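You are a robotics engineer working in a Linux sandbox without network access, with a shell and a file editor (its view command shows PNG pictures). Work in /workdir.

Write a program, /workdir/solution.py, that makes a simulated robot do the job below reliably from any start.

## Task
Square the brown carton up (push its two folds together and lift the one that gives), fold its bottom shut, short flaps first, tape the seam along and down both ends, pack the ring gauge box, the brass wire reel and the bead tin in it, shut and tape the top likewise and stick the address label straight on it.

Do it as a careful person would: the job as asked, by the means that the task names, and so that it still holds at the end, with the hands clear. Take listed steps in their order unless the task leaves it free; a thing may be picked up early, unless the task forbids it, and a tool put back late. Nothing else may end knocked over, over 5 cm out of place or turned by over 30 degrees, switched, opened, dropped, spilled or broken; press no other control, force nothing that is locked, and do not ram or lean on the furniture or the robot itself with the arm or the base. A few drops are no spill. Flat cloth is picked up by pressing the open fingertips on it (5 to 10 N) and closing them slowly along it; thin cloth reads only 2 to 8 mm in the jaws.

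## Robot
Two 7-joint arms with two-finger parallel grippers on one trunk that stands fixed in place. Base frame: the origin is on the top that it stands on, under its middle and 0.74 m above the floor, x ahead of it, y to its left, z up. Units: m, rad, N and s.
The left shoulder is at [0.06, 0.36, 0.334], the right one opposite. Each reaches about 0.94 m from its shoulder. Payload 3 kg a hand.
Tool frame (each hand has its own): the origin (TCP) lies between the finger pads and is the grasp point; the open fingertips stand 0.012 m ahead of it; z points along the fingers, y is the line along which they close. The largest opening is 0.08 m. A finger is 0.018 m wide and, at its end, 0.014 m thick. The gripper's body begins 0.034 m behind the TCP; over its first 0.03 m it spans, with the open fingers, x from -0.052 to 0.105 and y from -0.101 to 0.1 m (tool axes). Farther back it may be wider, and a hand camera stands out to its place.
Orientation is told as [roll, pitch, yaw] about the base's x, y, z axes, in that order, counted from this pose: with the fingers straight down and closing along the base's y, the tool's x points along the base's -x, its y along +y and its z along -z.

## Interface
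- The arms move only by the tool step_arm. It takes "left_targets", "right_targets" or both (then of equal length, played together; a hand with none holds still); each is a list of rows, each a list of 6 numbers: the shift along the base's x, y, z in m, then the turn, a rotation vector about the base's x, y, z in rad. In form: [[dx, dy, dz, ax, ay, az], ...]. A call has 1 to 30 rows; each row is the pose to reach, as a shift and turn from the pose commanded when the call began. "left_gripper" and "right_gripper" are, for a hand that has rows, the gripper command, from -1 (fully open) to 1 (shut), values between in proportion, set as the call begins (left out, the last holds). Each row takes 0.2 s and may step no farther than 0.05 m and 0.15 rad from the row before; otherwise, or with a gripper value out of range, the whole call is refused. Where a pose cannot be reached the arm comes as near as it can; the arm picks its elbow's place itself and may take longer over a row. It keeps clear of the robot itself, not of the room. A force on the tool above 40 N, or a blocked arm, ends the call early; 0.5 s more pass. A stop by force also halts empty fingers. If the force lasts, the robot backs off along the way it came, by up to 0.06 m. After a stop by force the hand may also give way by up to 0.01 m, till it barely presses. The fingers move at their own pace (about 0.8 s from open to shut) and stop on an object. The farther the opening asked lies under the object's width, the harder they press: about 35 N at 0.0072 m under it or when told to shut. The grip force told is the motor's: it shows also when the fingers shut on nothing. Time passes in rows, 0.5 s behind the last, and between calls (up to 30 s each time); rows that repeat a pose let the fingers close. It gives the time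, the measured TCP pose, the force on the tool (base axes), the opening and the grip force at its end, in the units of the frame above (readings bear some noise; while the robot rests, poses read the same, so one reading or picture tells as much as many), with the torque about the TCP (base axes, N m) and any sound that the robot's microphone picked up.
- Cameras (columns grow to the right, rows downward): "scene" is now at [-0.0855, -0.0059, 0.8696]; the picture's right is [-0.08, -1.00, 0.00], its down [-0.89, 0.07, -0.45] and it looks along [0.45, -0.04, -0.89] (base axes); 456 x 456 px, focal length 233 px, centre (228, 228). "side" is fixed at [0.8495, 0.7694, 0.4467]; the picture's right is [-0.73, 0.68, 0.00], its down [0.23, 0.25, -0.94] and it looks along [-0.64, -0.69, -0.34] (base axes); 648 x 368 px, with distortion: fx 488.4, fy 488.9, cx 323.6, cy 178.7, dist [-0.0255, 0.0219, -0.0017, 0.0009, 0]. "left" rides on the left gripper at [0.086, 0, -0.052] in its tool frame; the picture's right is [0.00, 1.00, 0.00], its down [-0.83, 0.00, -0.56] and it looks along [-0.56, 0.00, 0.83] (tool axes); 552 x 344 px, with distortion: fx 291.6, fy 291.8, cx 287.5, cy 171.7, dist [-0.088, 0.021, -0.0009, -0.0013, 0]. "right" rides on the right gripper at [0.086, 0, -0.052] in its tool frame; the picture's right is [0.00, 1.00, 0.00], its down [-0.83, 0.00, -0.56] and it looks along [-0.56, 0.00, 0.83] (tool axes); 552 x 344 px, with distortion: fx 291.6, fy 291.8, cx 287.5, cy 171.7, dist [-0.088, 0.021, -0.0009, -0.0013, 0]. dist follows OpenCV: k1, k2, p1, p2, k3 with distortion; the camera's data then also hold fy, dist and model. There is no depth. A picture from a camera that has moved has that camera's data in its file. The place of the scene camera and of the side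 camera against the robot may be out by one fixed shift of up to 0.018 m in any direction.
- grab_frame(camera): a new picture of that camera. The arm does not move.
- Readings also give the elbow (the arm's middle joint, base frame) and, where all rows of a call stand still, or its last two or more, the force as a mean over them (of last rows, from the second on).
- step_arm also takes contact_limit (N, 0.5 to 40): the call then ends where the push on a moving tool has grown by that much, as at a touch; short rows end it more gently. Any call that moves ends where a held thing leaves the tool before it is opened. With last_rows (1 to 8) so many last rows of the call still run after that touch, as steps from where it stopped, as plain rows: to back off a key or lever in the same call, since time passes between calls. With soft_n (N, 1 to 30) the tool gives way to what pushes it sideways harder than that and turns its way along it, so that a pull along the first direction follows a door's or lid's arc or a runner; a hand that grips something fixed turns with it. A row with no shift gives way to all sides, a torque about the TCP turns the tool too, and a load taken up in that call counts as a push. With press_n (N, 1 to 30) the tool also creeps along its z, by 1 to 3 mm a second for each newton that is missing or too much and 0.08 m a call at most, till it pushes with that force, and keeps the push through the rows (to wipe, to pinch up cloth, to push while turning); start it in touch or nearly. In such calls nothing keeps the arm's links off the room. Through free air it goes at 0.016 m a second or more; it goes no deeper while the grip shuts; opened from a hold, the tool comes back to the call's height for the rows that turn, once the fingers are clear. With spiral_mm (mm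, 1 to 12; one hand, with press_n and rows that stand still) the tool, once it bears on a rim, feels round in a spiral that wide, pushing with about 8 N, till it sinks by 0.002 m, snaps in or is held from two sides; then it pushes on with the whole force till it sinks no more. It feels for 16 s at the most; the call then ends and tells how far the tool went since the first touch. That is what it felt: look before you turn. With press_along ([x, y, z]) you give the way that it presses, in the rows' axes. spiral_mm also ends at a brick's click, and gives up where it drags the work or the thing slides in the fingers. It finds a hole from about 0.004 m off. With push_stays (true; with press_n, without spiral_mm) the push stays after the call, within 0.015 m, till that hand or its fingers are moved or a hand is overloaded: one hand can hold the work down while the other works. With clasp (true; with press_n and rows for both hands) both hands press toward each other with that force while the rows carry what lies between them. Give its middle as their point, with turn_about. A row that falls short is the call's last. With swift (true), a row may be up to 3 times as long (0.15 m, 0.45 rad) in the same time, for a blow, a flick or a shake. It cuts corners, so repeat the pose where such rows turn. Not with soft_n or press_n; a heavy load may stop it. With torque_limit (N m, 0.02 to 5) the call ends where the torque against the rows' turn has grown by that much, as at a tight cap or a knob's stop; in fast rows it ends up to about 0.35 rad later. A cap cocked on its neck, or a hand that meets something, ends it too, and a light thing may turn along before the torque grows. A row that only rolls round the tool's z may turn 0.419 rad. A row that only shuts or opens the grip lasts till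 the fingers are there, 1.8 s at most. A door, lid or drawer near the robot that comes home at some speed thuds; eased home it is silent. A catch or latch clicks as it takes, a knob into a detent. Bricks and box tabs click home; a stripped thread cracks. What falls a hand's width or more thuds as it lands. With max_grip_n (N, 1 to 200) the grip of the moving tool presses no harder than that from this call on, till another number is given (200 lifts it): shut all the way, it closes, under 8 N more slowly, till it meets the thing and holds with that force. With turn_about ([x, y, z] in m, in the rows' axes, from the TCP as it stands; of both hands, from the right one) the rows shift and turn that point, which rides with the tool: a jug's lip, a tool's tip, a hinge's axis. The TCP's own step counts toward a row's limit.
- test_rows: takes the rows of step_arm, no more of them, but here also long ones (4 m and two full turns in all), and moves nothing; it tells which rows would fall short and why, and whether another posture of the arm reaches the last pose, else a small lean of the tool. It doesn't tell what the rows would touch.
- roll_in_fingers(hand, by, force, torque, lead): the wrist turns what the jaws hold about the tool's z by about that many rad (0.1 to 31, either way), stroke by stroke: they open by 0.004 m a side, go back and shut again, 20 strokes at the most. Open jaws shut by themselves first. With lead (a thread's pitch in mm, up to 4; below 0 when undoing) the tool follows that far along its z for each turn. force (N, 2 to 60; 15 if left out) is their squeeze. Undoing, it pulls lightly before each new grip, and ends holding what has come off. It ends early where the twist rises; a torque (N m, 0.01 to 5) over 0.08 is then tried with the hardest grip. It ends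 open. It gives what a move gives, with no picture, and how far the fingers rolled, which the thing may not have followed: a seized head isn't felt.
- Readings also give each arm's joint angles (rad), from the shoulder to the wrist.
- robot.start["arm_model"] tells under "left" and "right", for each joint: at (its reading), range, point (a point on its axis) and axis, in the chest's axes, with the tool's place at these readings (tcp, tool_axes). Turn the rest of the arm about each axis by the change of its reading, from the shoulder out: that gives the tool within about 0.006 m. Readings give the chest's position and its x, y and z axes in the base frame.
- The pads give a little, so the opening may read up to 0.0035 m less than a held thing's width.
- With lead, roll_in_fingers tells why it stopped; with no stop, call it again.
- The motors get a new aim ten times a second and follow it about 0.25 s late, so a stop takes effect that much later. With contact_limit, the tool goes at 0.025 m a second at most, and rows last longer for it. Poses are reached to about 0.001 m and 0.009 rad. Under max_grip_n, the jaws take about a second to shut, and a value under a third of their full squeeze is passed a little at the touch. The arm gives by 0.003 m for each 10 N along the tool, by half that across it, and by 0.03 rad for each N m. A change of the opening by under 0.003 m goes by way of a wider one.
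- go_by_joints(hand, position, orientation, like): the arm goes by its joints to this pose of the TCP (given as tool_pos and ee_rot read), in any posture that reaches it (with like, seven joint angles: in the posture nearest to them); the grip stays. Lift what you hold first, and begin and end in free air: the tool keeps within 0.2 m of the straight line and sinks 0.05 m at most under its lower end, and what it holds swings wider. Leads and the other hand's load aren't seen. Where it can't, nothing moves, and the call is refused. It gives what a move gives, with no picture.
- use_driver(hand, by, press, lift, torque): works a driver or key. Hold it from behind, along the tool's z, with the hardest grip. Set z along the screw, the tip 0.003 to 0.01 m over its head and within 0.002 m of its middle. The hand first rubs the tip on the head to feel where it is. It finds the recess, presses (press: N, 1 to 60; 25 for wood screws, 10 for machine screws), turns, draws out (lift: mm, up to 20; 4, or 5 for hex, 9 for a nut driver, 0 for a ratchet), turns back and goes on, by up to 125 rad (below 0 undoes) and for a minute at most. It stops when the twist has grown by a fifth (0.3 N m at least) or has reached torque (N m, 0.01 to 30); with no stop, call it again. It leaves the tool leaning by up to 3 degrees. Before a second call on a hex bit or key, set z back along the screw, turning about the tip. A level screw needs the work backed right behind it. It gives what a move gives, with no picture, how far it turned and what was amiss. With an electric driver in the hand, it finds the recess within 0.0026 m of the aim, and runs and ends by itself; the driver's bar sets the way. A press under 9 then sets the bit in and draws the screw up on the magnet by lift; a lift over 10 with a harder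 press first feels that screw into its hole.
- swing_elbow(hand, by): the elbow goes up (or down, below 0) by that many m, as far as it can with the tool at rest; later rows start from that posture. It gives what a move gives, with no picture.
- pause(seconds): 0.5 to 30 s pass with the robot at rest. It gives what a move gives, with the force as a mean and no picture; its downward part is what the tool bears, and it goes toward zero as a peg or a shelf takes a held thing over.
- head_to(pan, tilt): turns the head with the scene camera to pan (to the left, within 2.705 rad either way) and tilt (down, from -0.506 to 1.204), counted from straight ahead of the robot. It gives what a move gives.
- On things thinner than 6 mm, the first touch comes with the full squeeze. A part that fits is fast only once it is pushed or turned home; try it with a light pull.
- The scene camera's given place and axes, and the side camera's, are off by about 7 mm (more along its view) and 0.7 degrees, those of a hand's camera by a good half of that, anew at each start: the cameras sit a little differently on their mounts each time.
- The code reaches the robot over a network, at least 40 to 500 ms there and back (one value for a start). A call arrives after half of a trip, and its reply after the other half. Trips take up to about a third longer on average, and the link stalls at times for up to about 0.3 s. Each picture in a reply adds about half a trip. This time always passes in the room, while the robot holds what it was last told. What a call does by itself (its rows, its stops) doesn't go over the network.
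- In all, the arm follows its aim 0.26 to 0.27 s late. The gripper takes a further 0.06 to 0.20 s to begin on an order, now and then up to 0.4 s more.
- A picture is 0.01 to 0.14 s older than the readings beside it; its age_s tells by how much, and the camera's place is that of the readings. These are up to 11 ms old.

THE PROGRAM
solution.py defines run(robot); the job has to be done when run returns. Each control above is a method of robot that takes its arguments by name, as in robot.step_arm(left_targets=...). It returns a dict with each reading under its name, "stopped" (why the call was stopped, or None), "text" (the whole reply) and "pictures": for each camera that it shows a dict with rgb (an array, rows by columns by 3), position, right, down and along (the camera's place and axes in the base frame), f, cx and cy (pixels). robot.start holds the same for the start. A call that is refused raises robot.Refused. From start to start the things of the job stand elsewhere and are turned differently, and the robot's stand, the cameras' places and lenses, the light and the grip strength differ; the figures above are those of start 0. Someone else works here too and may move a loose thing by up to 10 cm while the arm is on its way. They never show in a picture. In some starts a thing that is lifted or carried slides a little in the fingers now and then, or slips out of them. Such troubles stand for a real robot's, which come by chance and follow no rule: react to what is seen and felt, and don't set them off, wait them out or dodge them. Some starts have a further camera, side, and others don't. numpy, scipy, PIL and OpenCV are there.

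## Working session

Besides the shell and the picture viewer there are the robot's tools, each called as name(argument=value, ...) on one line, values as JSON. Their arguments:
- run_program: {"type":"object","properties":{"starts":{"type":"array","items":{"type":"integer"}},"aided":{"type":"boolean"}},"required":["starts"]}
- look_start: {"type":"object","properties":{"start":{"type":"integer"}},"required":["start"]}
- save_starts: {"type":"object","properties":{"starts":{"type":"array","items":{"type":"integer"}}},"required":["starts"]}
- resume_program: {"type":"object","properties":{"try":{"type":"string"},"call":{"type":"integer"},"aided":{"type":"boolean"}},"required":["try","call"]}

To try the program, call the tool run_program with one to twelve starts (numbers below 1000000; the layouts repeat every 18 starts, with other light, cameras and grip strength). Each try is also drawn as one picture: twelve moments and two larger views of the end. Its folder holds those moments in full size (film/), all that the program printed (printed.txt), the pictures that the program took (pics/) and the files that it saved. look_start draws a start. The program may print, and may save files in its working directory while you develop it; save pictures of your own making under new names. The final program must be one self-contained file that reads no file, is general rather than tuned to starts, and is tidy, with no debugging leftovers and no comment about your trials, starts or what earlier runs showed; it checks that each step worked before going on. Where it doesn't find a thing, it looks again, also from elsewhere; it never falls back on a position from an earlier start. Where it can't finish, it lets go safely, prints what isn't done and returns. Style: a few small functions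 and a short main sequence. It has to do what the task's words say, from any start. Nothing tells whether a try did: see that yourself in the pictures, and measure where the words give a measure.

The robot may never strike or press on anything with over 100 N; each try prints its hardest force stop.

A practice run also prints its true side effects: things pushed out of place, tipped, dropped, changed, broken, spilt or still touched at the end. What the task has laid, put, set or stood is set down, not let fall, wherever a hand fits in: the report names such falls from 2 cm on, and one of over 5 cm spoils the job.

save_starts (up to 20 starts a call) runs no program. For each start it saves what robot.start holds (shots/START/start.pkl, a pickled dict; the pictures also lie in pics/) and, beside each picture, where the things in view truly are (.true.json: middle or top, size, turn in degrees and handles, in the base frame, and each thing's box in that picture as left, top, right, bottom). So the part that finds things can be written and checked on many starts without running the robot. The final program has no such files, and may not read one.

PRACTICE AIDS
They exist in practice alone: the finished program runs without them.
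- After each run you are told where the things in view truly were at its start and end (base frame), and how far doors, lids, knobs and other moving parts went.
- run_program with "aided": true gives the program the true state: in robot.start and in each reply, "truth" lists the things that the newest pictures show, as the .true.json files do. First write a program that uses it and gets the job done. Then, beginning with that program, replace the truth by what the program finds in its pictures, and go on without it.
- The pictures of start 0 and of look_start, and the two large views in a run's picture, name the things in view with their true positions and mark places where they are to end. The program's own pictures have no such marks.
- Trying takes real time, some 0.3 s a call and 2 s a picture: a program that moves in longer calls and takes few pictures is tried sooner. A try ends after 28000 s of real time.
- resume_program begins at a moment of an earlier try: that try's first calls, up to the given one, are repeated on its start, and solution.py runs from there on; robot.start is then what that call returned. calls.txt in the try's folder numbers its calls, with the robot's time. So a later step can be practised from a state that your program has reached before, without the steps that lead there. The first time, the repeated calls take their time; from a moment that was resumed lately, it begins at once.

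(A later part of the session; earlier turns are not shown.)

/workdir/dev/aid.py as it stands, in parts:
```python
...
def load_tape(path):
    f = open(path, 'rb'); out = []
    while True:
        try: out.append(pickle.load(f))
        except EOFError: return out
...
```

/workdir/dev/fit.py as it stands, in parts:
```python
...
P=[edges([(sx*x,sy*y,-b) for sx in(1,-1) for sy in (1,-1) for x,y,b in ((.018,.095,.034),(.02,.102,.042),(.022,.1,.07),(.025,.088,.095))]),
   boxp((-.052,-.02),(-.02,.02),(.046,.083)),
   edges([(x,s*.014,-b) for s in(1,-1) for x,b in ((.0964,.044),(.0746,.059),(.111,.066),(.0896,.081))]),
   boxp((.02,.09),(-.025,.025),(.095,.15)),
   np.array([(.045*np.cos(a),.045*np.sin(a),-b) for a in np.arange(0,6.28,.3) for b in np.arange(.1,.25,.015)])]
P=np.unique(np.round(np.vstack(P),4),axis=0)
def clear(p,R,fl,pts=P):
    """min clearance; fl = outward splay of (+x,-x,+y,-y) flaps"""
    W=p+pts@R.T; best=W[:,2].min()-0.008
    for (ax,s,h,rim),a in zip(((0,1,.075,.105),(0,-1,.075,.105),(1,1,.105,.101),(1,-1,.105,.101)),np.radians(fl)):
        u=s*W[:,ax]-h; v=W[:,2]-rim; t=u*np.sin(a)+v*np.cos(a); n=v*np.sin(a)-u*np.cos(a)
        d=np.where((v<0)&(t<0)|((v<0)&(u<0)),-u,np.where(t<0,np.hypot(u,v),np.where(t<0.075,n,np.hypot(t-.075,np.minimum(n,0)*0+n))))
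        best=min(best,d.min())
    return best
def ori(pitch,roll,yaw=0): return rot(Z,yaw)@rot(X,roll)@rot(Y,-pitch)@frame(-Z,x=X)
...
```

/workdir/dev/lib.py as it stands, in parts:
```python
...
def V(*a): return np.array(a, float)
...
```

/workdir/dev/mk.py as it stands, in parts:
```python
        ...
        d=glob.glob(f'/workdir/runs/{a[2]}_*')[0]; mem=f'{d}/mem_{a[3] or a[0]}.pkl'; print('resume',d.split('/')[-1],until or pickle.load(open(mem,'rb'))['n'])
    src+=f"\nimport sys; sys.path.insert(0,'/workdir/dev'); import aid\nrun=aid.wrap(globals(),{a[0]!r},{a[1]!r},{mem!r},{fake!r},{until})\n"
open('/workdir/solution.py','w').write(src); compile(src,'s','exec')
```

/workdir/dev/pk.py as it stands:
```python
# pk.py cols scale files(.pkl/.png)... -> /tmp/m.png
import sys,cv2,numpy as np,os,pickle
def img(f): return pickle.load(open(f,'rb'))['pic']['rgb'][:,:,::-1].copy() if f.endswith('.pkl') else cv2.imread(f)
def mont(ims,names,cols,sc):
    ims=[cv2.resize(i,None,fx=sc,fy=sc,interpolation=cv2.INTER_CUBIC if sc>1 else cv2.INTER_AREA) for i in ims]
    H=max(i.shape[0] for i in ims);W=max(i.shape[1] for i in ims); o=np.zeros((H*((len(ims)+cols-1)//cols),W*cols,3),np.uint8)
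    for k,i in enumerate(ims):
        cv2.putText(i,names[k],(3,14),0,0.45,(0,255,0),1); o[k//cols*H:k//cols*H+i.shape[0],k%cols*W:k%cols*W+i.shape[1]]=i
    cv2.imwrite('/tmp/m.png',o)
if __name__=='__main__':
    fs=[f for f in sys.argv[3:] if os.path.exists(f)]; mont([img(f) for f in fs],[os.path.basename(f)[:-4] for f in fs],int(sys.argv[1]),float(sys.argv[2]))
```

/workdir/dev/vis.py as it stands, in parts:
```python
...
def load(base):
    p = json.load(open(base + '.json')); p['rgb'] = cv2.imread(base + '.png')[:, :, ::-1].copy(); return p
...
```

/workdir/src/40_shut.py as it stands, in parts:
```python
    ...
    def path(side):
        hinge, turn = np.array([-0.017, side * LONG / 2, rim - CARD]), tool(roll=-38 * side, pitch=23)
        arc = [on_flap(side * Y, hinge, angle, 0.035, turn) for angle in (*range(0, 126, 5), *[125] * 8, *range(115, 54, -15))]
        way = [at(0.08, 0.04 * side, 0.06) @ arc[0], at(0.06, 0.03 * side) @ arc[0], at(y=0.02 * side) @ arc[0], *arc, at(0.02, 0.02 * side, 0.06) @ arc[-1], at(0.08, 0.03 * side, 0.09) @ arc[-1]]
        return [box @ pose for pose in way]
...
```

```bash
cd /workdir; ls runs/033_start7/*.pkl; python dev/pk.py 3 0.9 runs/033_start7/p098* runs/033_start7/p099* runs/033_start7/p101* runs/033_start7/p115* runs/033_start7/p125* runs/033_start7/p140*; sed -n '/^\[76\]/,$p' runs/033_start7/log.txt | cut -c1-170
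```

```text
runs/033_start7/mem_end.pkl
runs/033_start7/mem_shut_bottom.pkl
runs/033_start7/mem_turn_over.pkl
runs/033_start7/p036_shut_bottom_left.pkl
runs/033_start7/p037_shut_bottom_right.pkl
runs/033_start7/p038_shut_bottom_scene.pkl
runs/033_start7/p039_shut_bottom_side.pkl
runs/033_start7/p060_shut_bottom_left.pkl
runs/033_start7/p087_shut_bottom_scene.pkl
runs/033_start7/p088_shut_bottom_side.pkl
runs/033_start7/p098_turn_over_left.pkl
runs/033_start7/p099_turn_over_right.pkl
runs/033_start7/p100_turn_over_scene.pkl
runs/033_start7/p101_turn_over_side.pkl
runs/033_start7/p114_turn_over_scene.pkl
runs/033_start7/p115_turn_over_side.pkl
runs/033_start7/p124_turn_over_scene.pkl
runs/033_start7/p125_turn_over_side.pkl
runs/033_start7/p130_turn_over_scene.pkl
runs/033_start7/p131_turn_over_side.pkl
runs/033_start7/p139_turn_over_scene.pkl
runs/033_start7/p140_turn_over_side.pkl
runs/033_start7/tape.pkl
[76] st27 R p=[0.2507 0.1472 0.1958] F=[0.4 -0.5 0.4] T=[-0.0 0.0 0.0] o=0.0799 q=[-0.6 -0.5 1.9 2.3 -0.1 0.7 1.6]  
[77] st10 R p=[0.2508 0.1476 0.1934] F=[-0.1 -6.2 21.2] T=[-0.3 0.1 0.0] o=0.08 q=[-0.6 -0.5 1.9 2.3 -0.1 0.7 1.6]  
[78] st30 L p=[0.3099 0.132 0.3966] F=[0.7 0.1 3.3] T=[0.0 -0.1 0.0] o=0.0219 q=[-0.9 0.6 1.7 2.0 0.1 2.1 -2.1]  heard: rip rip
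[79] st16 L p=[0.2945 0.0621 0.3929] F=[-0.4 0.5 3.2] T=[0.2 -0.1 -0.0] o=0.0219 q=[-0.6 0.6 1.5 1.9 0.2 2.1 -1.9]  heard: rip rip
[80] st30 L p=[0.2684 -0.0615 0.3616] F=[0.4 0.5 0.6] T=[0.2 -0.2 -0.0] o=0.0219 q=[0.1 0.8 1.1 1.5 0.2 2.2 -1.4]  heard: rip rip rip
[81] st15 L p=[0.2558 -0.1181 0.3334] F=[-0.4 0.7 1.3] T=[0.3 -0.2 -0.1] o=0.0219 q=[0.3 1.0 1.0 1.3 0.2 2.2 -1.1]  heard: rip
[82] st10 L p=[0.2542 -0.1303 0.3126] F=[-0.1 -0.3 -4.8] T=[-0.4 0.1 0.0] o=0.022 q=[0.4 1.0 1.0 1.3 0.2 2.2 -1.2]  
[83] st18 L p=[0.254 -0.124 0.2495] F=[-1.9 -6.0 -4.6] T=[-1.1 0.2 -0.0] o=0.0225 q=[0.4 1.1 0.9 1.3 0.1 2.1 -1.2]  heard: rip rip
[84] st23 L p=[0.2681 -0.0644 0.306] F=[-0.9 -6.4 1.2] T=[-0.6 0.0 -0.1] o=0.0226 q=[-0.0 0.8 1.2 1.7 0.1 1.9 -1.7]  
[85] st2 L p=[0.2648 -0.0815 0.3037] F=[-0.3 -0.2 -4.0] T=[-0.2 0.1 -0.0] o=0.0217 q=[0.0 0.9 1.2 1.6 0.1 1.9 -1.7]  
[86] st18 L p=[0.4568 0.3577 0.4209] F=[-0.7 -0.5 -4.9] T=[-0.1 0.0 -0.0] o=0.0221 q=[-1.0 0.9 1.6 1.6 -0.3 2.6 -2.4]  heard: snap
[87] pic scene
[88] pic side
   [88] taped backb=90 backt=2 backW=93 frontb=90 leftb=90 leftW=87 rightb=90 rightt=-0 rightW=87 ([0.379, 0.116, 0.126], 79.0, 90) ([0.304, 0.13, 0.171], 79.0)
[89] st8 R p=[0.2484 -0.0572 0.2957] F=[-0.5 0.4 0.9] T=[-0.0 0.0 -0.0] o=0.0799 q=[0.5 -0.6 0.5 2.7 0.4 1.0 0.9]  
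[90] st27 L p=[0.5191 0.4966 0.3598] F=[0.6 -0.7 -3.9] T=[-0.2 -0.3 0.0] o=0.0221 q=[-1.6 0.4 1.6 1.9 -0.4 1.7 -0.6]  
[91] st14 L p=[0.2689 0.5681 0.0381] F=[0.1 0.4 -3.5] T=[0.2 -0.4 0.0] o=0.0221 q=[-1.9 0.5 1.0 2.7 -1.0 0.9 0.2]  
[92] st8 L p=[0.2694 0.5684 0.0328] F=[-0.7 -0.6 -3.8] T=[0.2 -0.4 0.0] o=0.0221 q=[-1.9 0.5 1.0 2.7 -1.0 0.9 0.2] stopped in row 5 (left hand): changed by as much as was
[93] st5 L p=[0.2695 0.5685 0.0327] F=[0.5 0.4 -0.5] T=[0.0 0.0 -0.0] o=0.0798 q=[-1.9 0.5 1.0 2.7 -1.0 0.9 0.2]  
[94] st7 L p=[0.3494 0.5675 0.229] F=[0.6 -0.3 -0.2] T=[0.0 0.0 -0.0] o=0.0798 q=[-2.5 0.5 2.0 2.5 -0.6 1.4 0.1]  
[95] st10 L p=[0.4803 0.3597 0.3299] F=[-0.3 -0.3 -0.1] T=[0.0 0.0 -0.0] o=0.0798 q=[-2.3 0.6 2.3 2.5 -0.4 1.1 0.4]  
[95] st10 R p=[0.4787 -0.3594 0.3301] F=[0.0 -0.5 -0.5] T=[0.0 0.0 -0.0] o=0.0799 q=[0.1 -0.4 -0.1 2.5 -0.0 1.1 0.0]  
[96] go0 L p=[0.4802 0.3597 0.33] F=[-0.7 -0.4 0.6] T=[0.0 -0.0 0.0] o=0.0798 q=[-0.1 -0.4 0.1 2.5 0.0 1.1 -0.0]  
== turn_over
[97] st11 L p=[0.4613 0.2488 0.3529] F=[-0.1 -0.6 0.5] T=[0.0 -0.0 0.0] o=0.0798 q=[0.0 0.2 0.1 1.8 0.4 2.1 -0.2]  
[97] st11 R p=[0.4206 -0.008 0.361] F=[0.8 0.0 0.0] T=[-0.0 -0.0 0.0] o=0.0799 q=[0.4 0.2 0.1 1.9 0.7 1.8 0.1]  
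[98] pic left
[99] pic right
[100] pic scene
[101] pic side
   [101] standing backb=90 backW=93 frontb=90 frontt=1 leftb=90 leftt=0 leftW=87 rightb=90 rightt=-0 rightW=87 ([0.379, 0.115, 0.127], 79.0, 90) ([0.303, 0.129, 0.171], 7
[102] st11 L p=[0.4797 0.3593 0.3306] F=[0.1 0.2 0.7] T=[0.0 -0.0 0.0] o=0.0798 q=[-0.1 -0.4 0.1 2.5 0.0 1.0 -0.0]  
[102] st11 R p=[0.4804 -0.3603 0.3298] F=[-0.2 -0.1 -0.3] T=[0.0 0.0 -0.0] o=0.0799 q=[0.1 -0.4 -0.1 2.5 -0.0 1.0 0.0]  
[103] st25 L p=[0.5108 0.2659 0.2654] F=[-0.4 0.2 0.6] T=[0.0 -0.0 -0.0] o=0.0395 q=[-0.1 1.0 0.2 1.3 0.5 2.7 -0.9]  
[103] st25 R p=[0.4467 -0.0687 0.2663] F=[-0.4 -0.1 0.3] T=[-0.0 -0.0 0.0] o=0.04 q=[0.2 0.7 0.1 1.8 1.1 2.2 -0.8]  
[104] go0 L p=[0.4868 0.2492 0.1656] F=[-0.7 1.0 -1.2] T=[-0.0 0.0 0.1] o=0.0395 q=[-0.3 1.2 0.4 1.3 0.4 2.5 -0.8]  
[105] go0 R p=[0.4304 -0.0452 0.1661] F=[-0.4 -0.3 -0.2] T=[0.0 0.0 0.0] o=0.04 q=[0.5 0.9 -0.2 1.7 1.2 2.3 -1.0]  
[106] st7 L p=[0.3869 0.2532 0.1266] F=[-0.1 -0.6 -0.2] T=[0.0 0.0 -0.0] o=0.0395 q=[-0.3 1.0 0.4 1.8 0.2 2.2 -1.0]  
[106] st7 R p=[0.3343 -0.0114 0.1252] F=[0.1 -0.2 -0.4] T=[0.0 0.0 0.0] o=0.04 q=[0.6 0.9 -0.2 1.9 1.2 2.2 -1.2]  
[107] st1 L p=[0.3844 0.2451 0.1263] F=[0.8 0.0 0.6] T=[-0.0 -0.0 0.0] o=0.0395 q=[-0.3 1.0 0.4 1.8 0.3 2.2 -1.0]  
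[107] st1 R p=[0.3366 -0.0022 0.1264] F=[-0.6 -0.2 0.2] T=[0.0 -0.0 -0.0] o=0.04 q=[0.6 0.9 -0.2 1.9 1.2 2.2 -1.2]  
[108] st8 L p=[0.3834 0.2403 0.1264] F=[0.6 9.6 1.2] T=[0.1 0.0 -0.1] o=0.0396 q=[-0.3 1.0 0.4 1.8 0.3 2.2 -1.0]  
[108] st8 R p=[0.3387 0.0027 0.1254] F=[-0.8 -10.0 1.4] T=[0.3 -0.0 -0.0] o=0.0402 q=[0.6 0.9 -0.2 1.9 1.2 2.2 -1.2]  
[109] st30 L p=[0.3032 0.2595 0.1615] F=[3.4 9.3 -1.0] T=[0.1 -0.0 0.0] o=0.0396 q=[-0.4 -0.4 0.6 2.9 0.7 1.1 -2.0]  
[109] st30 R p=[0.2524 0.0231 0.1611] F=[-2.3 -10.0 -0.3] T=[0.0 0.0 0.1] o=0.0399 q=[1.1 -0.1 -0.0 2.7 1.0 0.5 -1.2]  
[110] st1 L p=[0.2962 0.2611 0.1463] F=[3.1 11.9 -0.4] T=[0.1 -0.0 0.1] o=0.0397 q=[-0.4 -0.4 0.7 2.9 0.7 1.0 -2.0]  
[110] st1 R p=[0.2463 0.0246 0.1467] F=[-2.4 -11.1 -0.8] T=[-0.1 0.0 0.0] o=0.0399 q=[1.1 -0.0 0.0 2.7 1.1 0.5 -1.2]  
[111] st5 L p=[0.297 0.2616 0.1387] F=[1.7 9.7 -0.9] T=[0.1 0.0 0.0] o=0.0396 q=[-0.4 -0.3 0.7 2.9 0.7 1.0 -2.0]  
[111] st5 R p=[0.2463 0.0253 0.1381] F=[-1.4 -9.0 -0.3] T=[-0.0 0.0 0.0] o=0.0399 q=[1.1 0.0 0.0 2.7 1.2 0.5 -1.3]  
[112] st1 L p=[0.2991 0.2796 0.1366] F=[-0.1 0.5 -0.6] T=[0.0 0.0 0.0] o=0.0396 q=[-0.4 -0.3 0.6 2.9 0.6 1.0 -2.1]  
[112] st1 R p=[0.2423 0.0076 0.1389] F=[-0.3 0.7 -0.6] T=[-0.0 0.0 0.0] o=0.0399 q=[1.1 -0.0 0.0 2.7 1.2 0.4 -1.3]  
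[113] st4 L p=[0.3846 0.2997 0.2473] F=[0.0 0.4 -0.1] T=[0.0 -0.0 0.0] o=0.0396 q=[-0.5 -0.4 0.5 2.6 0.4 1.3 -2.0]  
[113] st4 R p=[0.3171 -0.012 0.246] F=[-0.3 0.0 0.0] T=[0.0 0.0 0.0] o=0.0399 q=[0.9 -0.2 -0.1 2.6 0.7 0.7 -1.0]  
[114] pic scene
[115] pic side
   [115] lying backb=90 backt=1 backW=93 frontb=90 frontt=1 leftb=90 leftt=0 leftW=87 rightb=90 rightt=-0 rightW=87 ([0.271, 0.142, 0.155], 77.0, 180) ([0.227, 0.152, 0.0
[116] st17 L p=[0.4803 0.3606 0.3297] F=[0.3 0.5 -0.3] T=[-0.0 -0.0 0.0] o=0.0798 q=[-0.9 -0.6 0.8 2.5 0.5 1.1 -0.4]  
[117] go0 L p=[0.4797 0.36 0.3303] F=[0.0 0.1 -0.6] T=[-0.0 0.0 -0.0] o=0.0798 q=[-0.1 -0.4 0.1 2.5 0.0 1.0 -0.0]  
[118] st11 R p=[0.4241 0.0499 0.2356] F=[-0.2 -0.2 -0.3] T=[0.0 0.0 0.0] o=0.0301 q=[0.6 0.7 -0.1 1.6 1.1 2.1 -0.9]  
[119] go0 R p=[0.4242 0.0504 0.1957] F=[0.2 -0.7 -0.2] T=[-0.0 0.0 -0.0] o=0.0301 q=[0.6 0.8 -0.2 1.6 1.1 2.1 -1.0]  
[120] st6 R p=[0.3781 0.0696 0.156] F=[0.2 -0.4 0.3] T=[0.0 0.0 -0.0] o=0.0301 q=[0.7 0.8 -0.1 1.7 1.1 2.0 -1.1]  
[121] st5 R p=[0.3783 0.0694 0.1558] F=[-0.2 -0.1 0.7] T=[-0.1 -0.0 -0.0] o=0.0029 q=[0.7 0.8 -0.1 1.7 1.1 2.0 -1.1]  
[122] st22 R p=[0.224 0.102 0.1836] F=[-0.4 0.4 0.0] T=[-0.0 0.0 -0.0] o=0.0029 q=[1.2 0.0 0.1 2.5 0.1 0.4 -0.2]  
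[123] st7 R p=[0.2239 0.1021 0.1745] F=[-0.8 0.0 0.3] T=[-0.0 0.1 0.0] o=0.0029 q=[1.2 0.0 0.1 2.5 0.1 0.4 -0.2] stopped in row 7 (right hand): changed by as much as was 
[124] pic scene
[125] pic side
   [125] up backb=90 backt=1 backW=93 frontb=90 frontt=0 leftb=90 leftt=0 leftW=87 rightb=90 rightt=-0 rightW=87 ([0.233, 0.149, 0.054], 78.0, 90) None
[126] st8 R p=[0.2245 0.1043 0.1735] F=[-0.9 2.1 14.3] T=[-0.4 0.1 -0.0] o=0.0029 q=[1.2 0.1 0.1 2.5 0.1 0.4 -0.2]  
[127] st22 L p=[0.4595 0.2682 0.3014] F=[-0.8 0.5 -0.3] T=[-0.0 0.0 -0.0] o=0.0399 q=[0.4 -0.4 -0.2 2.5 -0.1 1.1 -2.4]  
[128] st9 L p=[0.3759 0.1666 0.2245] F=[1.2 -0.7 0.3] T=[0.0 0.0 0.0] o=0.0399 q=[0.7 -0.3 -0.1 2.7 -0.0 0.8 -2.8]  
[129] st28 L p=[0.446 0.1521 0.0796] F=[0.9 0.3 5.0] T=[0.2 0.0 0.0] o=0.0399 q=[0.6 0.5 -0.1 2.1 0.2 1.2 -3.1]  
[130] pic scene
[131] pic side
   [131] splayed backb=90 backt=-128 backW=93 frontb=90 frontt=0 leftb=90 leftt=0 leftW=87 rightb=90 rightt=-0 rightW=87 ([0.235, 0.15, 0.052], 78.0, 90) None
[132] pa0 L p=[0.4461 0.1521 0.0795] F=[0.7 0.8 5.6] T=[0.1 0.0 -0.0] o=0.0399 q=[0.6 0.5 -0.1 2.1 0.2 1.2 -3.1]  
[132] pa0 R p=[0.2249 0.1042 0.1736] F=[0.2 2.2 13.5] T=[-0.1 0.0 -0.0] o=0.0029 q=[1.2 0.0 0.1 2.5 0.1 0.4 -0.2]  
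[133] st11 L p=[0.4694 0.1955 0.2553] F=[0.4 0.0 -0.4] T=[0.0 0.0 0.0] o=0.0399 q=[0.6 -0.1 -0.2 2.4 0.0 1.0 -3.0]  
[134] st5 R p=[0.2246 0.1023 0.1661] F=[-0.3 -0.4 -0.3] T=[0.0 -0.0 0.0] o=0.0302 q=[1.2 0.1 0.1 2.5 0.1 0.4 -0.2]  
[135] st2 R p=[0.2222 0.0909 0.225] F=[-0.1 1.0 -0.3] T=[-0.0 0.0 -0.0] o=0.0302 q=[1.1 -0.1 0.1 2.6 0.1 0.5 -0.2]  
[136] st22 L p=[0.478 0.3302 0.3164] F=[0.9 0.4 -0.4] T=[0.0 0.0 0.0] o=0.0798 q=[0.2 -0.4 -0.1 2.5 -0.0 1.0 -0.5]  
[136] st22 R p=[0.4322 -0.2761 0.3113] F=[0.2 -0.2 0.5] T=[-0.0 -0.0 0.0] o=0.0798 q=[0.5 -0.5 -0.3 2.6 -0.1 1.0 0.1]  
[137] st5 L p=[0.4799 0.3597 0.3303] F=[0.0 0.9 0.3] T=[-0.0 -0.0 0.0] o=0.0798 q=[0.1 -0.4 -0.1 2.5 -0.0 1.0 0.0]  
[137] st5 R p=[0.48 -0.3594 0.3289] F=[0.4 0.4 -0.6] T=[0.0 0.0 -0.0] o=0.0798 q=[0.4 -0.4 -0.4 2.5 -0.2 1.1 0.1]  
[138] go0 R p=[0.4796 -0.3602 0.33] F=[0.3 -0.6 -0.3] T=[-0.0 -0.0 -0.0] o=0.0798 q=[-0.1 -0.4 0.0 2.5 0.0 1.0 -0.0]  
[139] pic scene
[140] pic side
   [140] final backb=90 backt=-77 backW=93 frontb=90 frontt=0 leftt=0 rightb=90 rightt=-0 rightW=87 ([0.234, 0.15, 0.052], 78.0, 90) ([0.309, 0.134, 0.008], 78.0)
```

View /tmp/m.png

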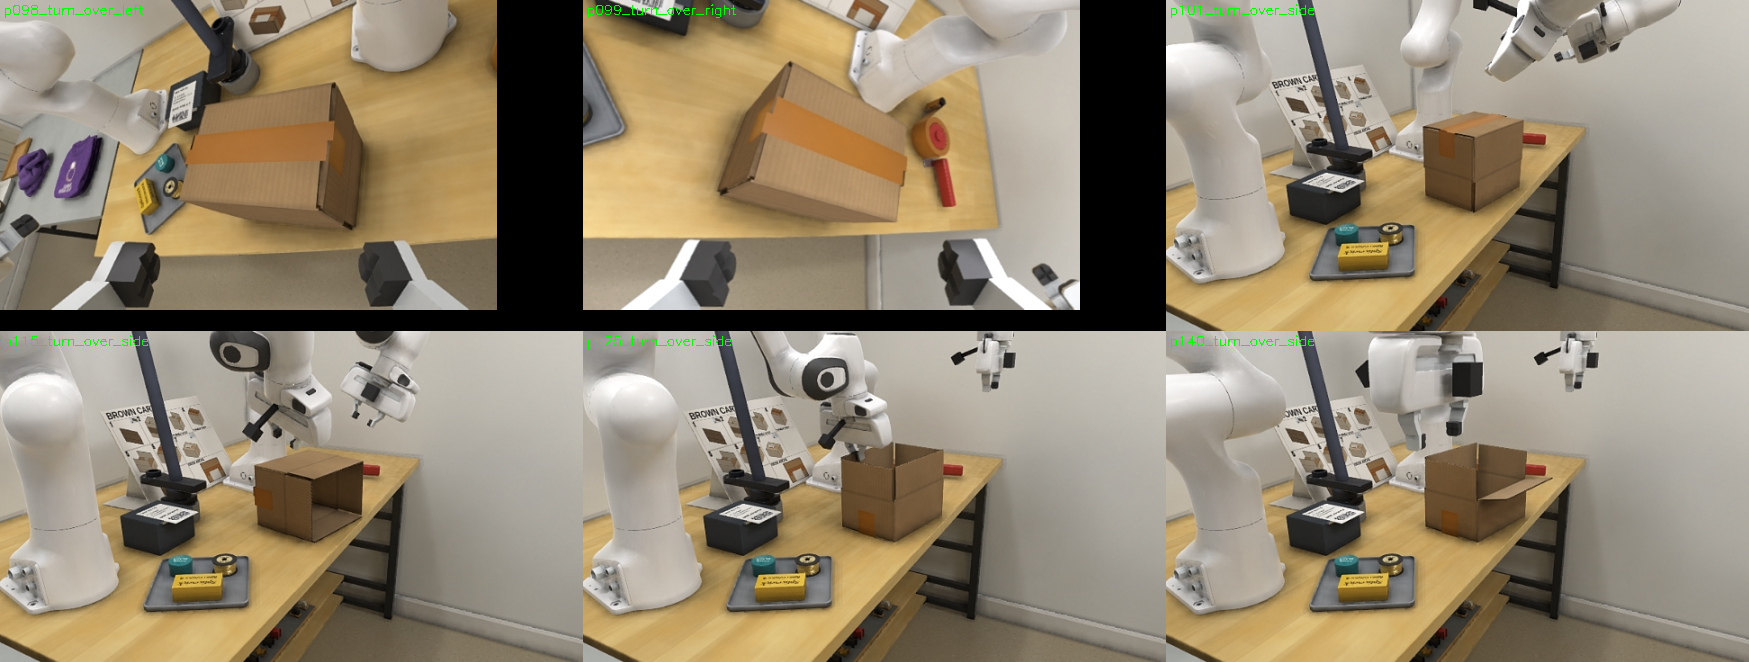

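```bash
cd /workdir; cat dev/vis.py | head -50; cat > /tmp/a.py <<'E'
import pickle,cv2,numpy as np
o=[]
for f,(x,y,w) in [('p101_turn_over_side',(260,110,140)),('p099_turn_over_right',(130,60,140)),('p098_turn_over_left',(290,90,140)),('p115_turn_over_side',(270,120,140))]:
    im=pickle.load(open(f'runs/033_start7/{f}.pkl','rb'))['pic']['rgb'][y:y+w,x:x+w]
    o.append(cv2.resize(im,(420,420),interpolation=cv2.INTER_CUBIC))
cv2.imwrite('/tmp/m.png',np.hstack(o)[...,::-1])
E
python /tmp/a.py
```

```text
import numpy as np, cv2, json
def load(base):
    p = json.load(open(base + '.json')); p['rgb'] = cv2.imread(base + '.png')[:, :, ::-1].copy(); return p
def project(pic, P):
    P = np.asarray(P, float); d = P - np.asarray(pic['position'])
    z = d @ np.asarray(pic['along']); z = np.where(z > 1e-3, z, np.nan)
    x, y = d @ np.asarray(pic['right']) / z, d @ np.asarray(pic['down']) / z
    k1, k2, p1, p2, k3 = pic['dist'] if 'dist' in pic else (0,) * 5
    r2 = x * x + y * y; k = 1 + r2 * (k1 + r2 * (k2 + r2 * k3))
    x, y = x * k + 2 * p1 * x * y + p2 * (r2 + 2 * x * x), y * k + p1 * (r2 + 2 * y * y) + 2 * p2 * x * y
    return np.stack([pic['f'] * x + pic['cx'], pic.get('fy', pic['f']) * y + pic['cy']], -1)
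def ortho(pic, x0, x1, y0, y1, z=0.0, res=0.002):
    """rows: x from x1 down to x0; columns: y from y1 down to y0"""
    xs, ys = np.meshgrid(np.arange(x1, x0, -res), np.arange(y1, y0, -res), indexing='ij')
    uv = np.nan_to_num(project(pic, np.stack([xs, ys, np.full_like(xs, z)], -1)), nan=-9).astype(np.float32)
    return cv2.remap(pic['rgb'], uv[..., 0] - .5, uv[..., 1] - .5, cv2.INTER_CUBIC)
def ray(pic, uv):
    K = np.array([[pic['f'], 0, pic['cx']], [0, pic.get('fy', pic['f']), pic['cy']], [0, 0, 1]])
    n = cv2.undistortPoints(np.asarray(uv, float).reshape(-1, 1, 2), K, np.asarray(pic.get('dist', [0] * 5), float)).reshape(-1, 2)
    return n[:, :1] * np.asarray(pic['right']) + n[:, 1:] * np.asarray(pic['down']) + np.asarray(pic['along'])
def onplane(pic, uv, z):
    r = ray(pic, uv); o = np.asarray(pic['position']); return o + r * ((z - o[2]) / r[:, 2])[:, None]
```

View /tmp/m.png

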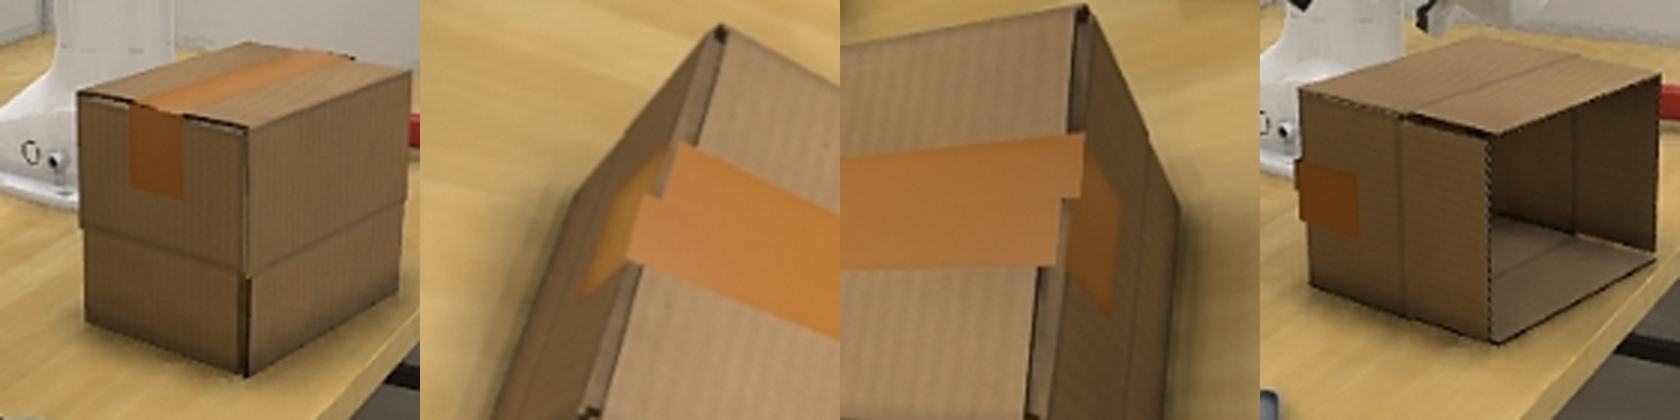

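```bash
cd /workdir
cat dev/fit.py; python - <<'E'
import sys; sys.path.insert(0,'dev')
import aid
T=aid.load_tape('runs/033_start7/tape.pkl')
r=[t for t in T if t[0]==85][0][2]; print({k:v for k,v in r.items() if k not in('truth','text')}); print(r['text'])
E
```

```text
from lib import *
import itertools
def edges(vs):
    vs=np.array(vs,float); return np.array([a+(b-a)*t for a,b in itertools.combinations(vs,2) for t in (0,.25,.5,.75,1)])
def boxp(x,y,b): return edges([(i,j,-k) for i in x for j in y for k in b])
P=[edges([(sx*x,sy*y,-b) for sx in(1,-1) for sy in (1,-1) for x,y,b in ((.018,.095,.034),(.02,.102,.042),(.022,.1,.07),(.025,.088,.095))]),
   boxp((-.052,-.02),(-.02,.02),(.046,.083)),
   edges([(x,s*.014,-b) for s in(1,-1) for x,b in ((.0964,.044),(.0746,.059),(.111,.066),(.0896,.081))]),
   boxp((.02,.09),(-.025,.025),(.095,.15)),
   np.array([(.045*np.cos(a),.045*np.sin(a),-b) for a in np.arange(0,6.28,.3) for b in np.arange(.1,.25,.015)])]
P=np.unique(np.round(np.vstack(P),4),axis=0)
def clear(p,R,fl,pts=P):
    """min clearance; fl = outward splay of (+x,-x,+y,-y) flaps"""
    W=p+pts@R.T; best=W[:,2].min()-0.008
    for (ax,s,h,rim),a in zip(((0,1,.075,.105),(0,-1,.075,.105),(1,1,.105,.101),(1,-1,.105,.101)),np.radians(fl)):
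        u=s*W[:,ax]-h; v=W[:,2]-rim; t=u*np.sin(a)+v*np.cos(a); n=v*np.sin(a)-u*np.cos(a)
        d=np.where((v<0)&(t<0)|((v<0)&(u<0)),-u,np.where(t<0,np.hypot(u,v),np.where(t<0.075,n,np.hypot(t-.075,np.minimum(n,0)*0+n))))
        best=min(best,d.min())
    return best
def ori(pitch,roll,yaw=0): return rot(Z,yaw)@rot(X,roll)@rot(Y,-pitch)@frame(-Z,x=X)
if __name__=='__main__':
  for fl in ((75,8,0,0),(60,8,0,0),(60,25,0,0),(45,25,0,0)):
    print(fl)
    for x,y in ((0,0),(.045,0),(0.0,.02),(0.0,.03),(.02,.03),(.045,.02),(.045,.03),(.02,.04)):
        res=[]
        for pi in range(0,36,5):
          for ro in range(0,41,5):
            for ya in (-15,0,15):
                R=ori(pi,ro,ya); lo,hi=0.03,0.1
                if clear(V(x,y,hi),R,fl)<0.003 and clear(V(x,y,0.07),R,fl)<0.003: continue
                zs=[z for z in np.arange(0.035,0.085,0.004) if clear(V(x,y,z),R,fl)>=0.003]
                if zs: res.append((round(zs[0],3),ro,pi,ya))
        print('  ',x,y,sorted(res)[:3])
{'stopped': None, 'time': 277.0, 'left_tool_pos': [0.4568, 0.3577, 0.4209], 'left_ee_rot': [0.0, -1.134, 2.936], 'left_contact_force': [-0.7, -0.5, -4.9], 'left_torque': [-0.08, 0.01, -0.02], 'left_opening': 0.0221, 'left_grasp_force': 37.9, 'left_joint angles': [-1.011, 0.934, 1.569, 1.58, -0.293, 2.578, -2.423], 'left_elbow': [0.2643, 0.5294, 0.5233], 'right_tool_pos': [0.2508, 0.1487, 0.1935], 'right_ee_rot': [0.004, -0.552, -0.202], 'right_contact_force': [-0.3, -0.3, 21.0], 'right_still pressing with': 20, 'right_torque': [-0.36, 0.1, 0.01], 'right_opening': 0.08, 'right_grasp_force': 0.4, 'right_joint angles': [-0.606, -0.546, 1.918, 2.267, -0.068, 0.668, 1.621], 'right_elbow': [-0.0513, -0.1905, 0.5891], "left joints allow a turn about the tool's z of": [2.269, -5.236], 'chest position':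 [0.0, -0.0001, 0.3339], 'chest axes': [[1.0, 0.0001, 0.0001], [-0.0001, 1.0, 0.0], [-0.0001, 0.0, 1.0]], 'head pan, tilt': [-0.087, 1.105], 'heard': 'snap', 'pictures': {}}
time: 277.0
left_tool_pos: [0.4568, 0.3577, 0.4209]
left_ee_rot: [0.0, -1.134, 2.936]
left_contact_force: [-0.7, -0.5, -4.9]
left_torque: [-0.08, 0.01, -0.02]
left_opening: 0.0221
left_grasp_force: 37.9
left_joint angles: [-1.011, 0.934, 1.569, 1.58, -0.293, 2.578, -2.423]
left_elbow: [0.2643, 0.5294, 0.5233]
right_tool_pos: [0.2508, 0.1487, 0.1935]
right_ee_rot: [0.004, -0.552, -0.202]
right_contact_force: [-0.3, -0.3, 21.0]
right_still pressing with: 20
right_torque: [-0.36, 0.1, 0.01]
right_opening: 0.08
right_grasp_force: 0.4
right_joint angles: [-0.606, -0.546, 1.918, 2.267, -0.068, 0.668, 1.621]
right_elbow: [-0.0513, -0.1905, 0.5891]
left joints allow a turn about the tool's z of: [2.269, -5.236]
chest position: [0.0, -0.0001, 0.3339]
chest axes: [[1.0, 0.0001, 0.0001], [-0.0001, 1.0, 0.0], [-0.0001, 0.0, 1.0]]
head pan, tilt: [-0.087, 1.105]
heard: snap
```

```bash
cd /workdir; cat > /tmp/a.py <<'E'
import sys; sys.path.insert(0,'/workdir/dev')
from fit import *
for fl in ((75,0,0,0),(75,0,15,15),(75,0,30,30),(75,0,50,50),(75,20,30,30)):
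    print(fl)
    for x,y in ((0.015,0.04),(0.02,0.045),(-0.01,.035),(-0.01,.045),(0.042,.035),(0.042,.045)):
        res=[]
        for pi in range(0,36,4):
          for ro in range(10,37,3):
            for ya in (-24,-12,0,12,24):
                R=ori(pi,ro,ya); p=V(x,y,0.05)
                low=(p+P@R.T)[:,2].min()
                if low<0.043: continue
                res.append((round(min(clear(p,R,fl),clear(p+V(0,0,.02),R,fl),clear(p+V(0,0,.04),R,fl)),4),ro,pi,ya,round(low,3)))
        print('  ',x,y,str(sorted(res)[::-1][:2]).replace('np.float64',''), str([r for r in sorted(res)[::-1] if r[3]==0][:1]).replace('np.float64',''))
E
python /tmp/a.py
```

```text
(75, 0, 0, 0)
   0.015 0.04 [((-0.0111), 19, 20, 24, (0.043)), ((-0.012), 16, 28, 24, (0.045))] [((-0.015), 22, 8, 0, (0.043))]
   0.02 0.045 [((-0.0161), 19, 20, 24, (0.043)), ((-0.017), 16, 28, 24, (0.045))] [((-0.02), 22, 8, 0, (0.043))]
   -0.01 0.035 [((-0.0076), 19, 16, 24, (0.045)), ((-0.0091), 19, 12, 24, (0.047))] [((-0.01), 22, 8, 0, (0.043))]
   -0.01 0.045 [((-0.0161), 19, 20, 24, (0.043)), ((-0.0169), 22, 8, 24, (0.043))] [((-0.0194), 22, 4, 0, (0.045))]
   0.042 0.035 [((-0.0105), 19, 20, 12, (0.043)), ((-0.0113), 19, 16, 12, (0.045))] [((-0.0144), 19, 12, 0, (0.047))]
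   0.042 0.045 [((-0.0198), 13, 32, 24, (0.047)), ((-0.0205), 19, 20, 12, (0.043))] [((-0.0217), 22, 8, 0, (0.043))]
(75, 0, 15, 15)
   0.015 0.04 [((-0.004), 19, 20, 24, (0.043)), ((-0.0055), 19, 16, 24, (0.045))] [((-0.0133), 19, 8, 0, (0.049))]
   0.02 0.045 [((-0.0089), 19, 20, 24, (0.043)), ((-0.0103), 19, 16, 24, (0.045))] [((-0.016), 22, 8, 0, (0.043))]
   -0.01 0.035 [((-0.0023), 19, 12, 24, (0.047)), ((-0.0035), 19, 16, 24, (0.045))] [((-0.0083), 22, 8, 0, (0.043))]
   -0.01 0.045 [((-0.0093), 19, 20, 24, (0.043)), ((-0.0099), 22, 8, 24, (0.043))] [((-0.0133), 22, 8, 0, (0.043))]
   0.042 0.035 [((-0.0034), 19, 20, 12, (0.043)), ((-0.0083), 16, 20, 12, (0.049))] [((-0.0107), 19, 16, 0, (0.045))]
   0.042 0.045 [((-0.0131), 19, 20, 12, (0.043)), ((-0.014), 19, 16, 12, (0.045))] [((-0.0192), 19, 12, 0, (0.047))]
(75, 0, 30, 30)
   0.015 0.04 [((0.0012), 19, 20, 24, (0.043)), ((-0.0019), 19, 16, 24, (0.045))] [((-0.0093), 19, 12, 0, (0.047))]
   0.02 0.045 [((-0.0032), 19, 20, 24, (0.043)), ((-0.0044), 19, 16, 24, (0.045))] [((-0.0136), 19, 12, 0, (0.047))]
   -0.01 0.035 [((-0.0013), 19, 12, 12, (0.047)), ((-0.0016), 19, 12, 24, (0.047))] [((-0.0066), 19, 8, 0, (0.049))]
   -0.01 0.045 [((-0.0044), 19, 16, 24, (0.045)), ((-0.0058), 19, 12, 24, (0.047))] [((-0.0083), 22, 8, 0, (0.043))]
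   0.042 0.035 [((-0.0023), 19, 20, 12, (0.043)), ((-0.0056), 16, 20, 12, (0.049))] [((-0.0069), 19, 16, 0, (0.045))]
   0.042 0.045 [((-0.0086), 19, 16, 12, (0.045)), ((-0.0097), 19, 20, 12, (0.043))] [((-0.0136), 19, 12, 0, (0.047))]
(75, 0, 50, 50)
   0.015 0.04 [((0.0041), 19, 20, 24, (0.043)), ((0.0002), 16, 16, 24, (0.05))] [((-0.0055), 19, 16, 0, (0.045))]
   0.02 0.045 [((0.0015), 19, 20, 24, (0.043)), ((-0.0023), 16, 16, 24, (0.05))] [((-0.0077), 19, 12, 0, (0.047))]
   -0.01 0.035 [((0.0), 16, 12, 24, (0.052)), ((-0.0013), 19, 12, 12, (0.047))] [((-0.0051), 16, 8, 0, (0.054))]
   -0.01 0.045 [((-0.0016), 19, 12, 24, (0.047)), ((-0.0026), 19, 12, 12, (0.047))] [((-0.0066), 19, 8, 0, (0.049))]
   0.042 0.035 [((-0.0023), 19, 20, 12, (0.043)), ((-0.004), 19, 20, 0, (0.043))] [((-0.004), 19, 20, 0, (0.043))]
   0.042 0.045 [((-0.0055), 19, 20, 12, (0.043)), ((-0.0084), 19, 16, 12, (0.045))] [((-0.0087), 19, 16, 0, (0.045))]
(75, 20, 30, 30)
   0.015 0.04 [((0.0012), 19, 20, 24, (0.043)), ((-0.0019), 19, 16, 24, (0.045))] [((-0.0093), 19, 12, 0, (0.047))]
   0.02 0.045 [((-0.0032), 19, 20, 24, (0.043)), ((-0.0044), 19, 16, 24, (0.045))] [((-0.0136), 19, 12, 0, (0.047))]
   -0.01 0.035 [((0.0017), 19, 16, 24, (0.045)), ((-0.0005), 16, 16, 24, (0.05))] [((-0.0049), 19, 12, 0, (0.047))]
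   -0.01 0.045 [((-0.0033), 19, 20, 24, (0.043)), ((-0.0044), 19, 16, 24, (0.045))] [((-0.0083), 22, 8, 0, (0.043))]
   0.042 0.035 [((-0.0023), 19, 20, 12, (0.043)), ((-0.0056), 16, 20, 12, (0.049))] [((-0.0069), 19, 16, 0, (0.045))]
   0.042 0.045 [((-0.0086), 19, 16, 12, (0.045)), ((-0.0097), 19, 20, 12, (0.043))] [((-0.0136), 19, 12, 0, (0.047))]
```

```bash
cd /workdir; ls shots/0 shots/0/pics; cat > /tmp/a.py <<'E'
import json,glob,numpy as np
for k in range(18):
    T={}
    for f in glob.glob(f'/workdir/shots/{k}/pics/*.true.json'):
        d=json.load(open(f)); d=d if isinstance(d,list) else d.get('things',d)
        for t in d: T[t['name']]=t
    s=f'{k:2d} '
    for n in ('ring gauge box','brass wire reel','bead tin','address label','red tape gun','picking tray'):
        t=T.get(n)
        if t:
            c=t['centre']; s+=f"{n.split()[-1]}({c[0]:.2f},{c[1]:.2f},{t['yaw']:.0f}"+(f" d{np.hypot(c[0]-.06,c[1]+.36):.2f}) " if n[0] in 'rb' and 'gun' not in n else ') ')
    print(s)
print({n:T[n] for n in T if 'carton' not in n})
E
python /tmp/a.py
```

```text
shots/0:
pics
start.pkl

shots/0/pics:
000_left.json
000_left.png
000_left.true.json
000_right.json
000_right.png
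000_right.true.json
000_scene.json
000_scene.png
000_scene.true.json
000_side.json
000_side.png
000_side.true.json
 0 box(0.36,-0.14,-79 d0.37) reel(0.27,-0.11,-79 d0.32) tin(0.28,-0.20,-79 d0.28) label(0.08,-0.13,90) 
 1 box(0.33,-0.15,-4 d0.34) reel(0.28,-0.23,-4 d0.25) tin(0.36,-0.24,-4 d0.33) label(0.08,-0.13,90) 
 2 box(0.30,-0.21,-76 d0.28) reel(0.21,-0.19,-76 d0.22) tin(0.23,-0.28,-76 d0.19) label(0.08,-0.13,90) 
 3 box(0.06,0.13,179 d0.49) reel(0.10,0.21,179 d0.57) tin(0.01,0.21,179 d0.58) label(0.27,0.08,-90) 
 4 box(0.09,0.20,1 d0.56) reel(0.05,0.11,1 d0.47) tin(0.13,0.11,1 d0.48) label(0.25,0.06,-105) gun(0.14,-0.55,-3) 
 5 box(0.32,0.03,31 d0.47) reel(0.32,-0.06,31 d0.40) tin(0.40,-0.02,31 d0.48) label(0.16,-0.09,104) tray(0.34,-0.01,31) 
 6 box(0.27,-0.22,-117 d0.25) reel(0.21,-0.14,-117 d0.27) tin(0.18,-0.22,-117 d0.18) label(0.04,-0.15,91) tray(0.23,-0.20,-117) 
 7 box(0.28,-0.28,-148 d0.23) reel(0.27,-0.18,-148 d0.27) tin(0.20,-0.23,-148 d0.19) label(0.08,-0.13,90) 
 8 box(0.19,-0.20,77 d0.21) reel(0.26,-0.26,77 d0.23) tin(0.28,-0.17,77 d0.29) label(0.08,-0.13,90) 
 9 box(0.23,-0.13,85 d0.29) reel(0.31,-0.18,85 d0.31) tin(0.32,-0.09,85 d0.37) label(0.08,-0.17,108) 
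10 box(0.25,-0.20,119 d0.25) reel(0.34,-0.19,119 d0.33) tin(0.30,-0.12,119 d0.34) label(0.08,-0.13,90) 
11 box(0.20,-0.20,148 d0.21) reel(0.28,-0.16,148 d0.30) tin(0.21,-0.11,148 d0.29) label(0.04,-0.13,83) tray(0.23,-0.17,148) 
12 box(0.21,-0.11,2 d0.30) reel(0.18,-0.19,2 d0.20) tin(0.26,-0.19,2 d0.26) label(0.04,-0.18,84) tray(0.22,-0.15,2) 
13 box(0.21,-0.10,-18 d0.30) reel(0.15,-0.17,-18 d0.21) tin(0.23,-0.19,-18 d0.24) label(0.01,-0.17,67) 
14 box(0.24,-0.19,60 d0.25) reel(0.29,-0.27,60 d0.25) tin(0.33,-0.19,60 d0.32) label(0.08,-0.13,90) 
15 box(0.21,-0.18,77 d0.23) reel(0.28,-0.24,77 d0.25) tin(0.30,-0.15,77 d0.32) label(0.08,-0.13,90) 
16 box(0.30,-0.12,-107 d0.34) reel(0.23,-0.06,-107 d0.35) tin(0.21,-0.14,-107 d0.27) label(0.03,-0.13,90) 
17 box(0.25,-0.13,85 d0.29) reel(0.33,-0.18,85 d0.32) tin(0.34,-0.10,85 d0.38) label(0.08,-0.13,90) 
{'ring gauge box': {'name': 'ring gauge box', 'centre': [0.249, -0.134, 0.019], 'size': [0.085, 0.045, 0.03], 'yaw': 85.0, 'tilt': 0, 'foot_top_z': [0.004, 0.034]}, 'brass wire reel': {'name': 'brass wire reel', 'centre': [0.33, -0.184, 0.017], 'size': [0.05, 0.05, 0.026], 'yaw': 85.0, 'tilt': 0, 'foot_top_z': [0.004, 0.03]}, 'bead tin': {'name': 'bead tin', 'centre': [0.338, -0.098, 0.018], 'size': [0.047, 0.047, 0.028], 'yaw': 85.0, 'tilt': 0, 'foot_top_z': [0.004, 0.032]}, 'address label': {'name': 'address label', 'centre': [0.08, -0.13, 0.075], 'size': [0.076, 0.114, 0.0], 'yaw': 90.0, 'tilt': 0, 'foot_top_z': [0.075, 0.076]}}
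```

```bash
cd /workdir; grep -rn "test_rows" dev/*.py runs/*/solution.py | head -5; grep -rln "test_rows" runs/*/calls.txt; grep -rh -i -A3 "would fall short\|posture" runs/*/printed.txt | head -20 | cut -c1-400
```

```text
runs/002_start0/solution.py:9:    r=robot.test_rows(left_targets=[[-0.2,0.4,0,0,0,0],[-0.2,0.4,-0.2,0,0,0],[-0.4,0.0,-0.2,0,0,0]]); print(r)
runs/002_start0/calls.txt
{'stopped': None, 'text': "left hand would fall short: row 3 (row 3: the arm would meet the robot's body; short by 0.36 m and 0.0 rad; another posture of the arm reaches the last pose)", 'left hand would fall short': "row 3 (row 3: the arm would meet the robot's body; short by 0.36 m and 0.0 rad; another posture of the arm reaches the last pose)", 'truth': [{'name': 'ring gauge box', 'centre': [0.
time: 5.9
left_tool_pos: [0.3237, 0.6041, 0.3273]
left_ee_rot: [0.0, 0.0, 0.0]
--
FAILED at call 66: Refused('it found no way there; nothing moved') _answer:53 <- call:67 <- f:8 <- call:122 <- posture:194
   [68] final backb=90 backW=93 frontb=90 frontt=3 leftb=90 leftt=0 leftW=87 rightb=90 rightW=87 ([0.38, 0.106, 0.126], 79.0, 90) ([0.305, 0.12, 0.171], 79.0)
```

```bash
cd /workdir
ls runs/00[2-7]*/pics | head -60; ls /tmp/*.png
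```

```text
runs/002_start0/pics:
000_left.json
000_left.png
000_right.json
000_right.png
000_scene.json
000_scene.png
000_side.json
000_side.png
002_scene.json
002_scene.png

runs/003_start0/pics:
000_left.json
000_left.png
000_right.json
000_right.png
000_scene.json
000_scene.png
000_side.json
000_side.png
003_left.json
003_left.png
006_left.json
006_left.png
009_left.json
009_left.png
012_left.json
012_left.png
014_left.json
014_left.png
018_right.json
018_right.png
020_right.json
020_right.png
023_right.json
023_right.png

runs/004_start0/pics:
000_left.json
000_left.png
000_right.json
000_right.png
000_scene.json
000_scene.png
000_side.json
000_side.png
005_right.json
005_right.png
007_right.json
007_right.png

runs/005_start0/pics:
000_left.json
000_left.png
000_right.json
000_right.png
000_scene.json
000_scene.png
000_side.json
/tmp/a.png
/tmp/m.png
/tmp/m0.png
/tmp/m1.png
/tmp/s0.png
/tmp/s1.png
```

```bash
cd /workdir; cat dev/mont.py; python dev/pk.py 4 0.7 runs/003_start0/pics/0[01][3-9]_left.png runs/003_start0/pics/012_left.png runs/003_start0/pics/0[12]*_right.png runs/004_start0/pics/00[57]_right.png
```

```text
import sys,cv2,numpy as np,glob,os
# mont.py cols scale files...
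cols=int(sys.argv[1]); sc=float(sys.argv[2]); fs=sys.argv[3:]
if os.path.exists('/tmp/m.png'): os.remove('/tmp/m.png')
fs=[f for f in fs if os.path.exists(f)]
ims=[cv2.resize(cv2.imread(f),None,fx=sc,fy=sc,interpolation=cv2.INTER_CUBIC if sc>1 else cv2.INTER_AREA) for f in fs]
H=max(i.shape[0] for i in ims);W=max(i.shape[1] for i in ims)
o=np.zeros((H*((len(ims)+cols-1)//cols),W*cols,3),np.uint8)
for k,i in enumerate(ims):
    cv2.putText(i,os.path.basename(fs[k])[:-4],(3,14),0,0.5,(0,255,0),1)
    o[k//cols*H:k//cols*H+i.shape[0],k%cols*W:k%cols*W+i.shape[1]]=i
cv2.imwrite('/tmp/m.png',o)
```

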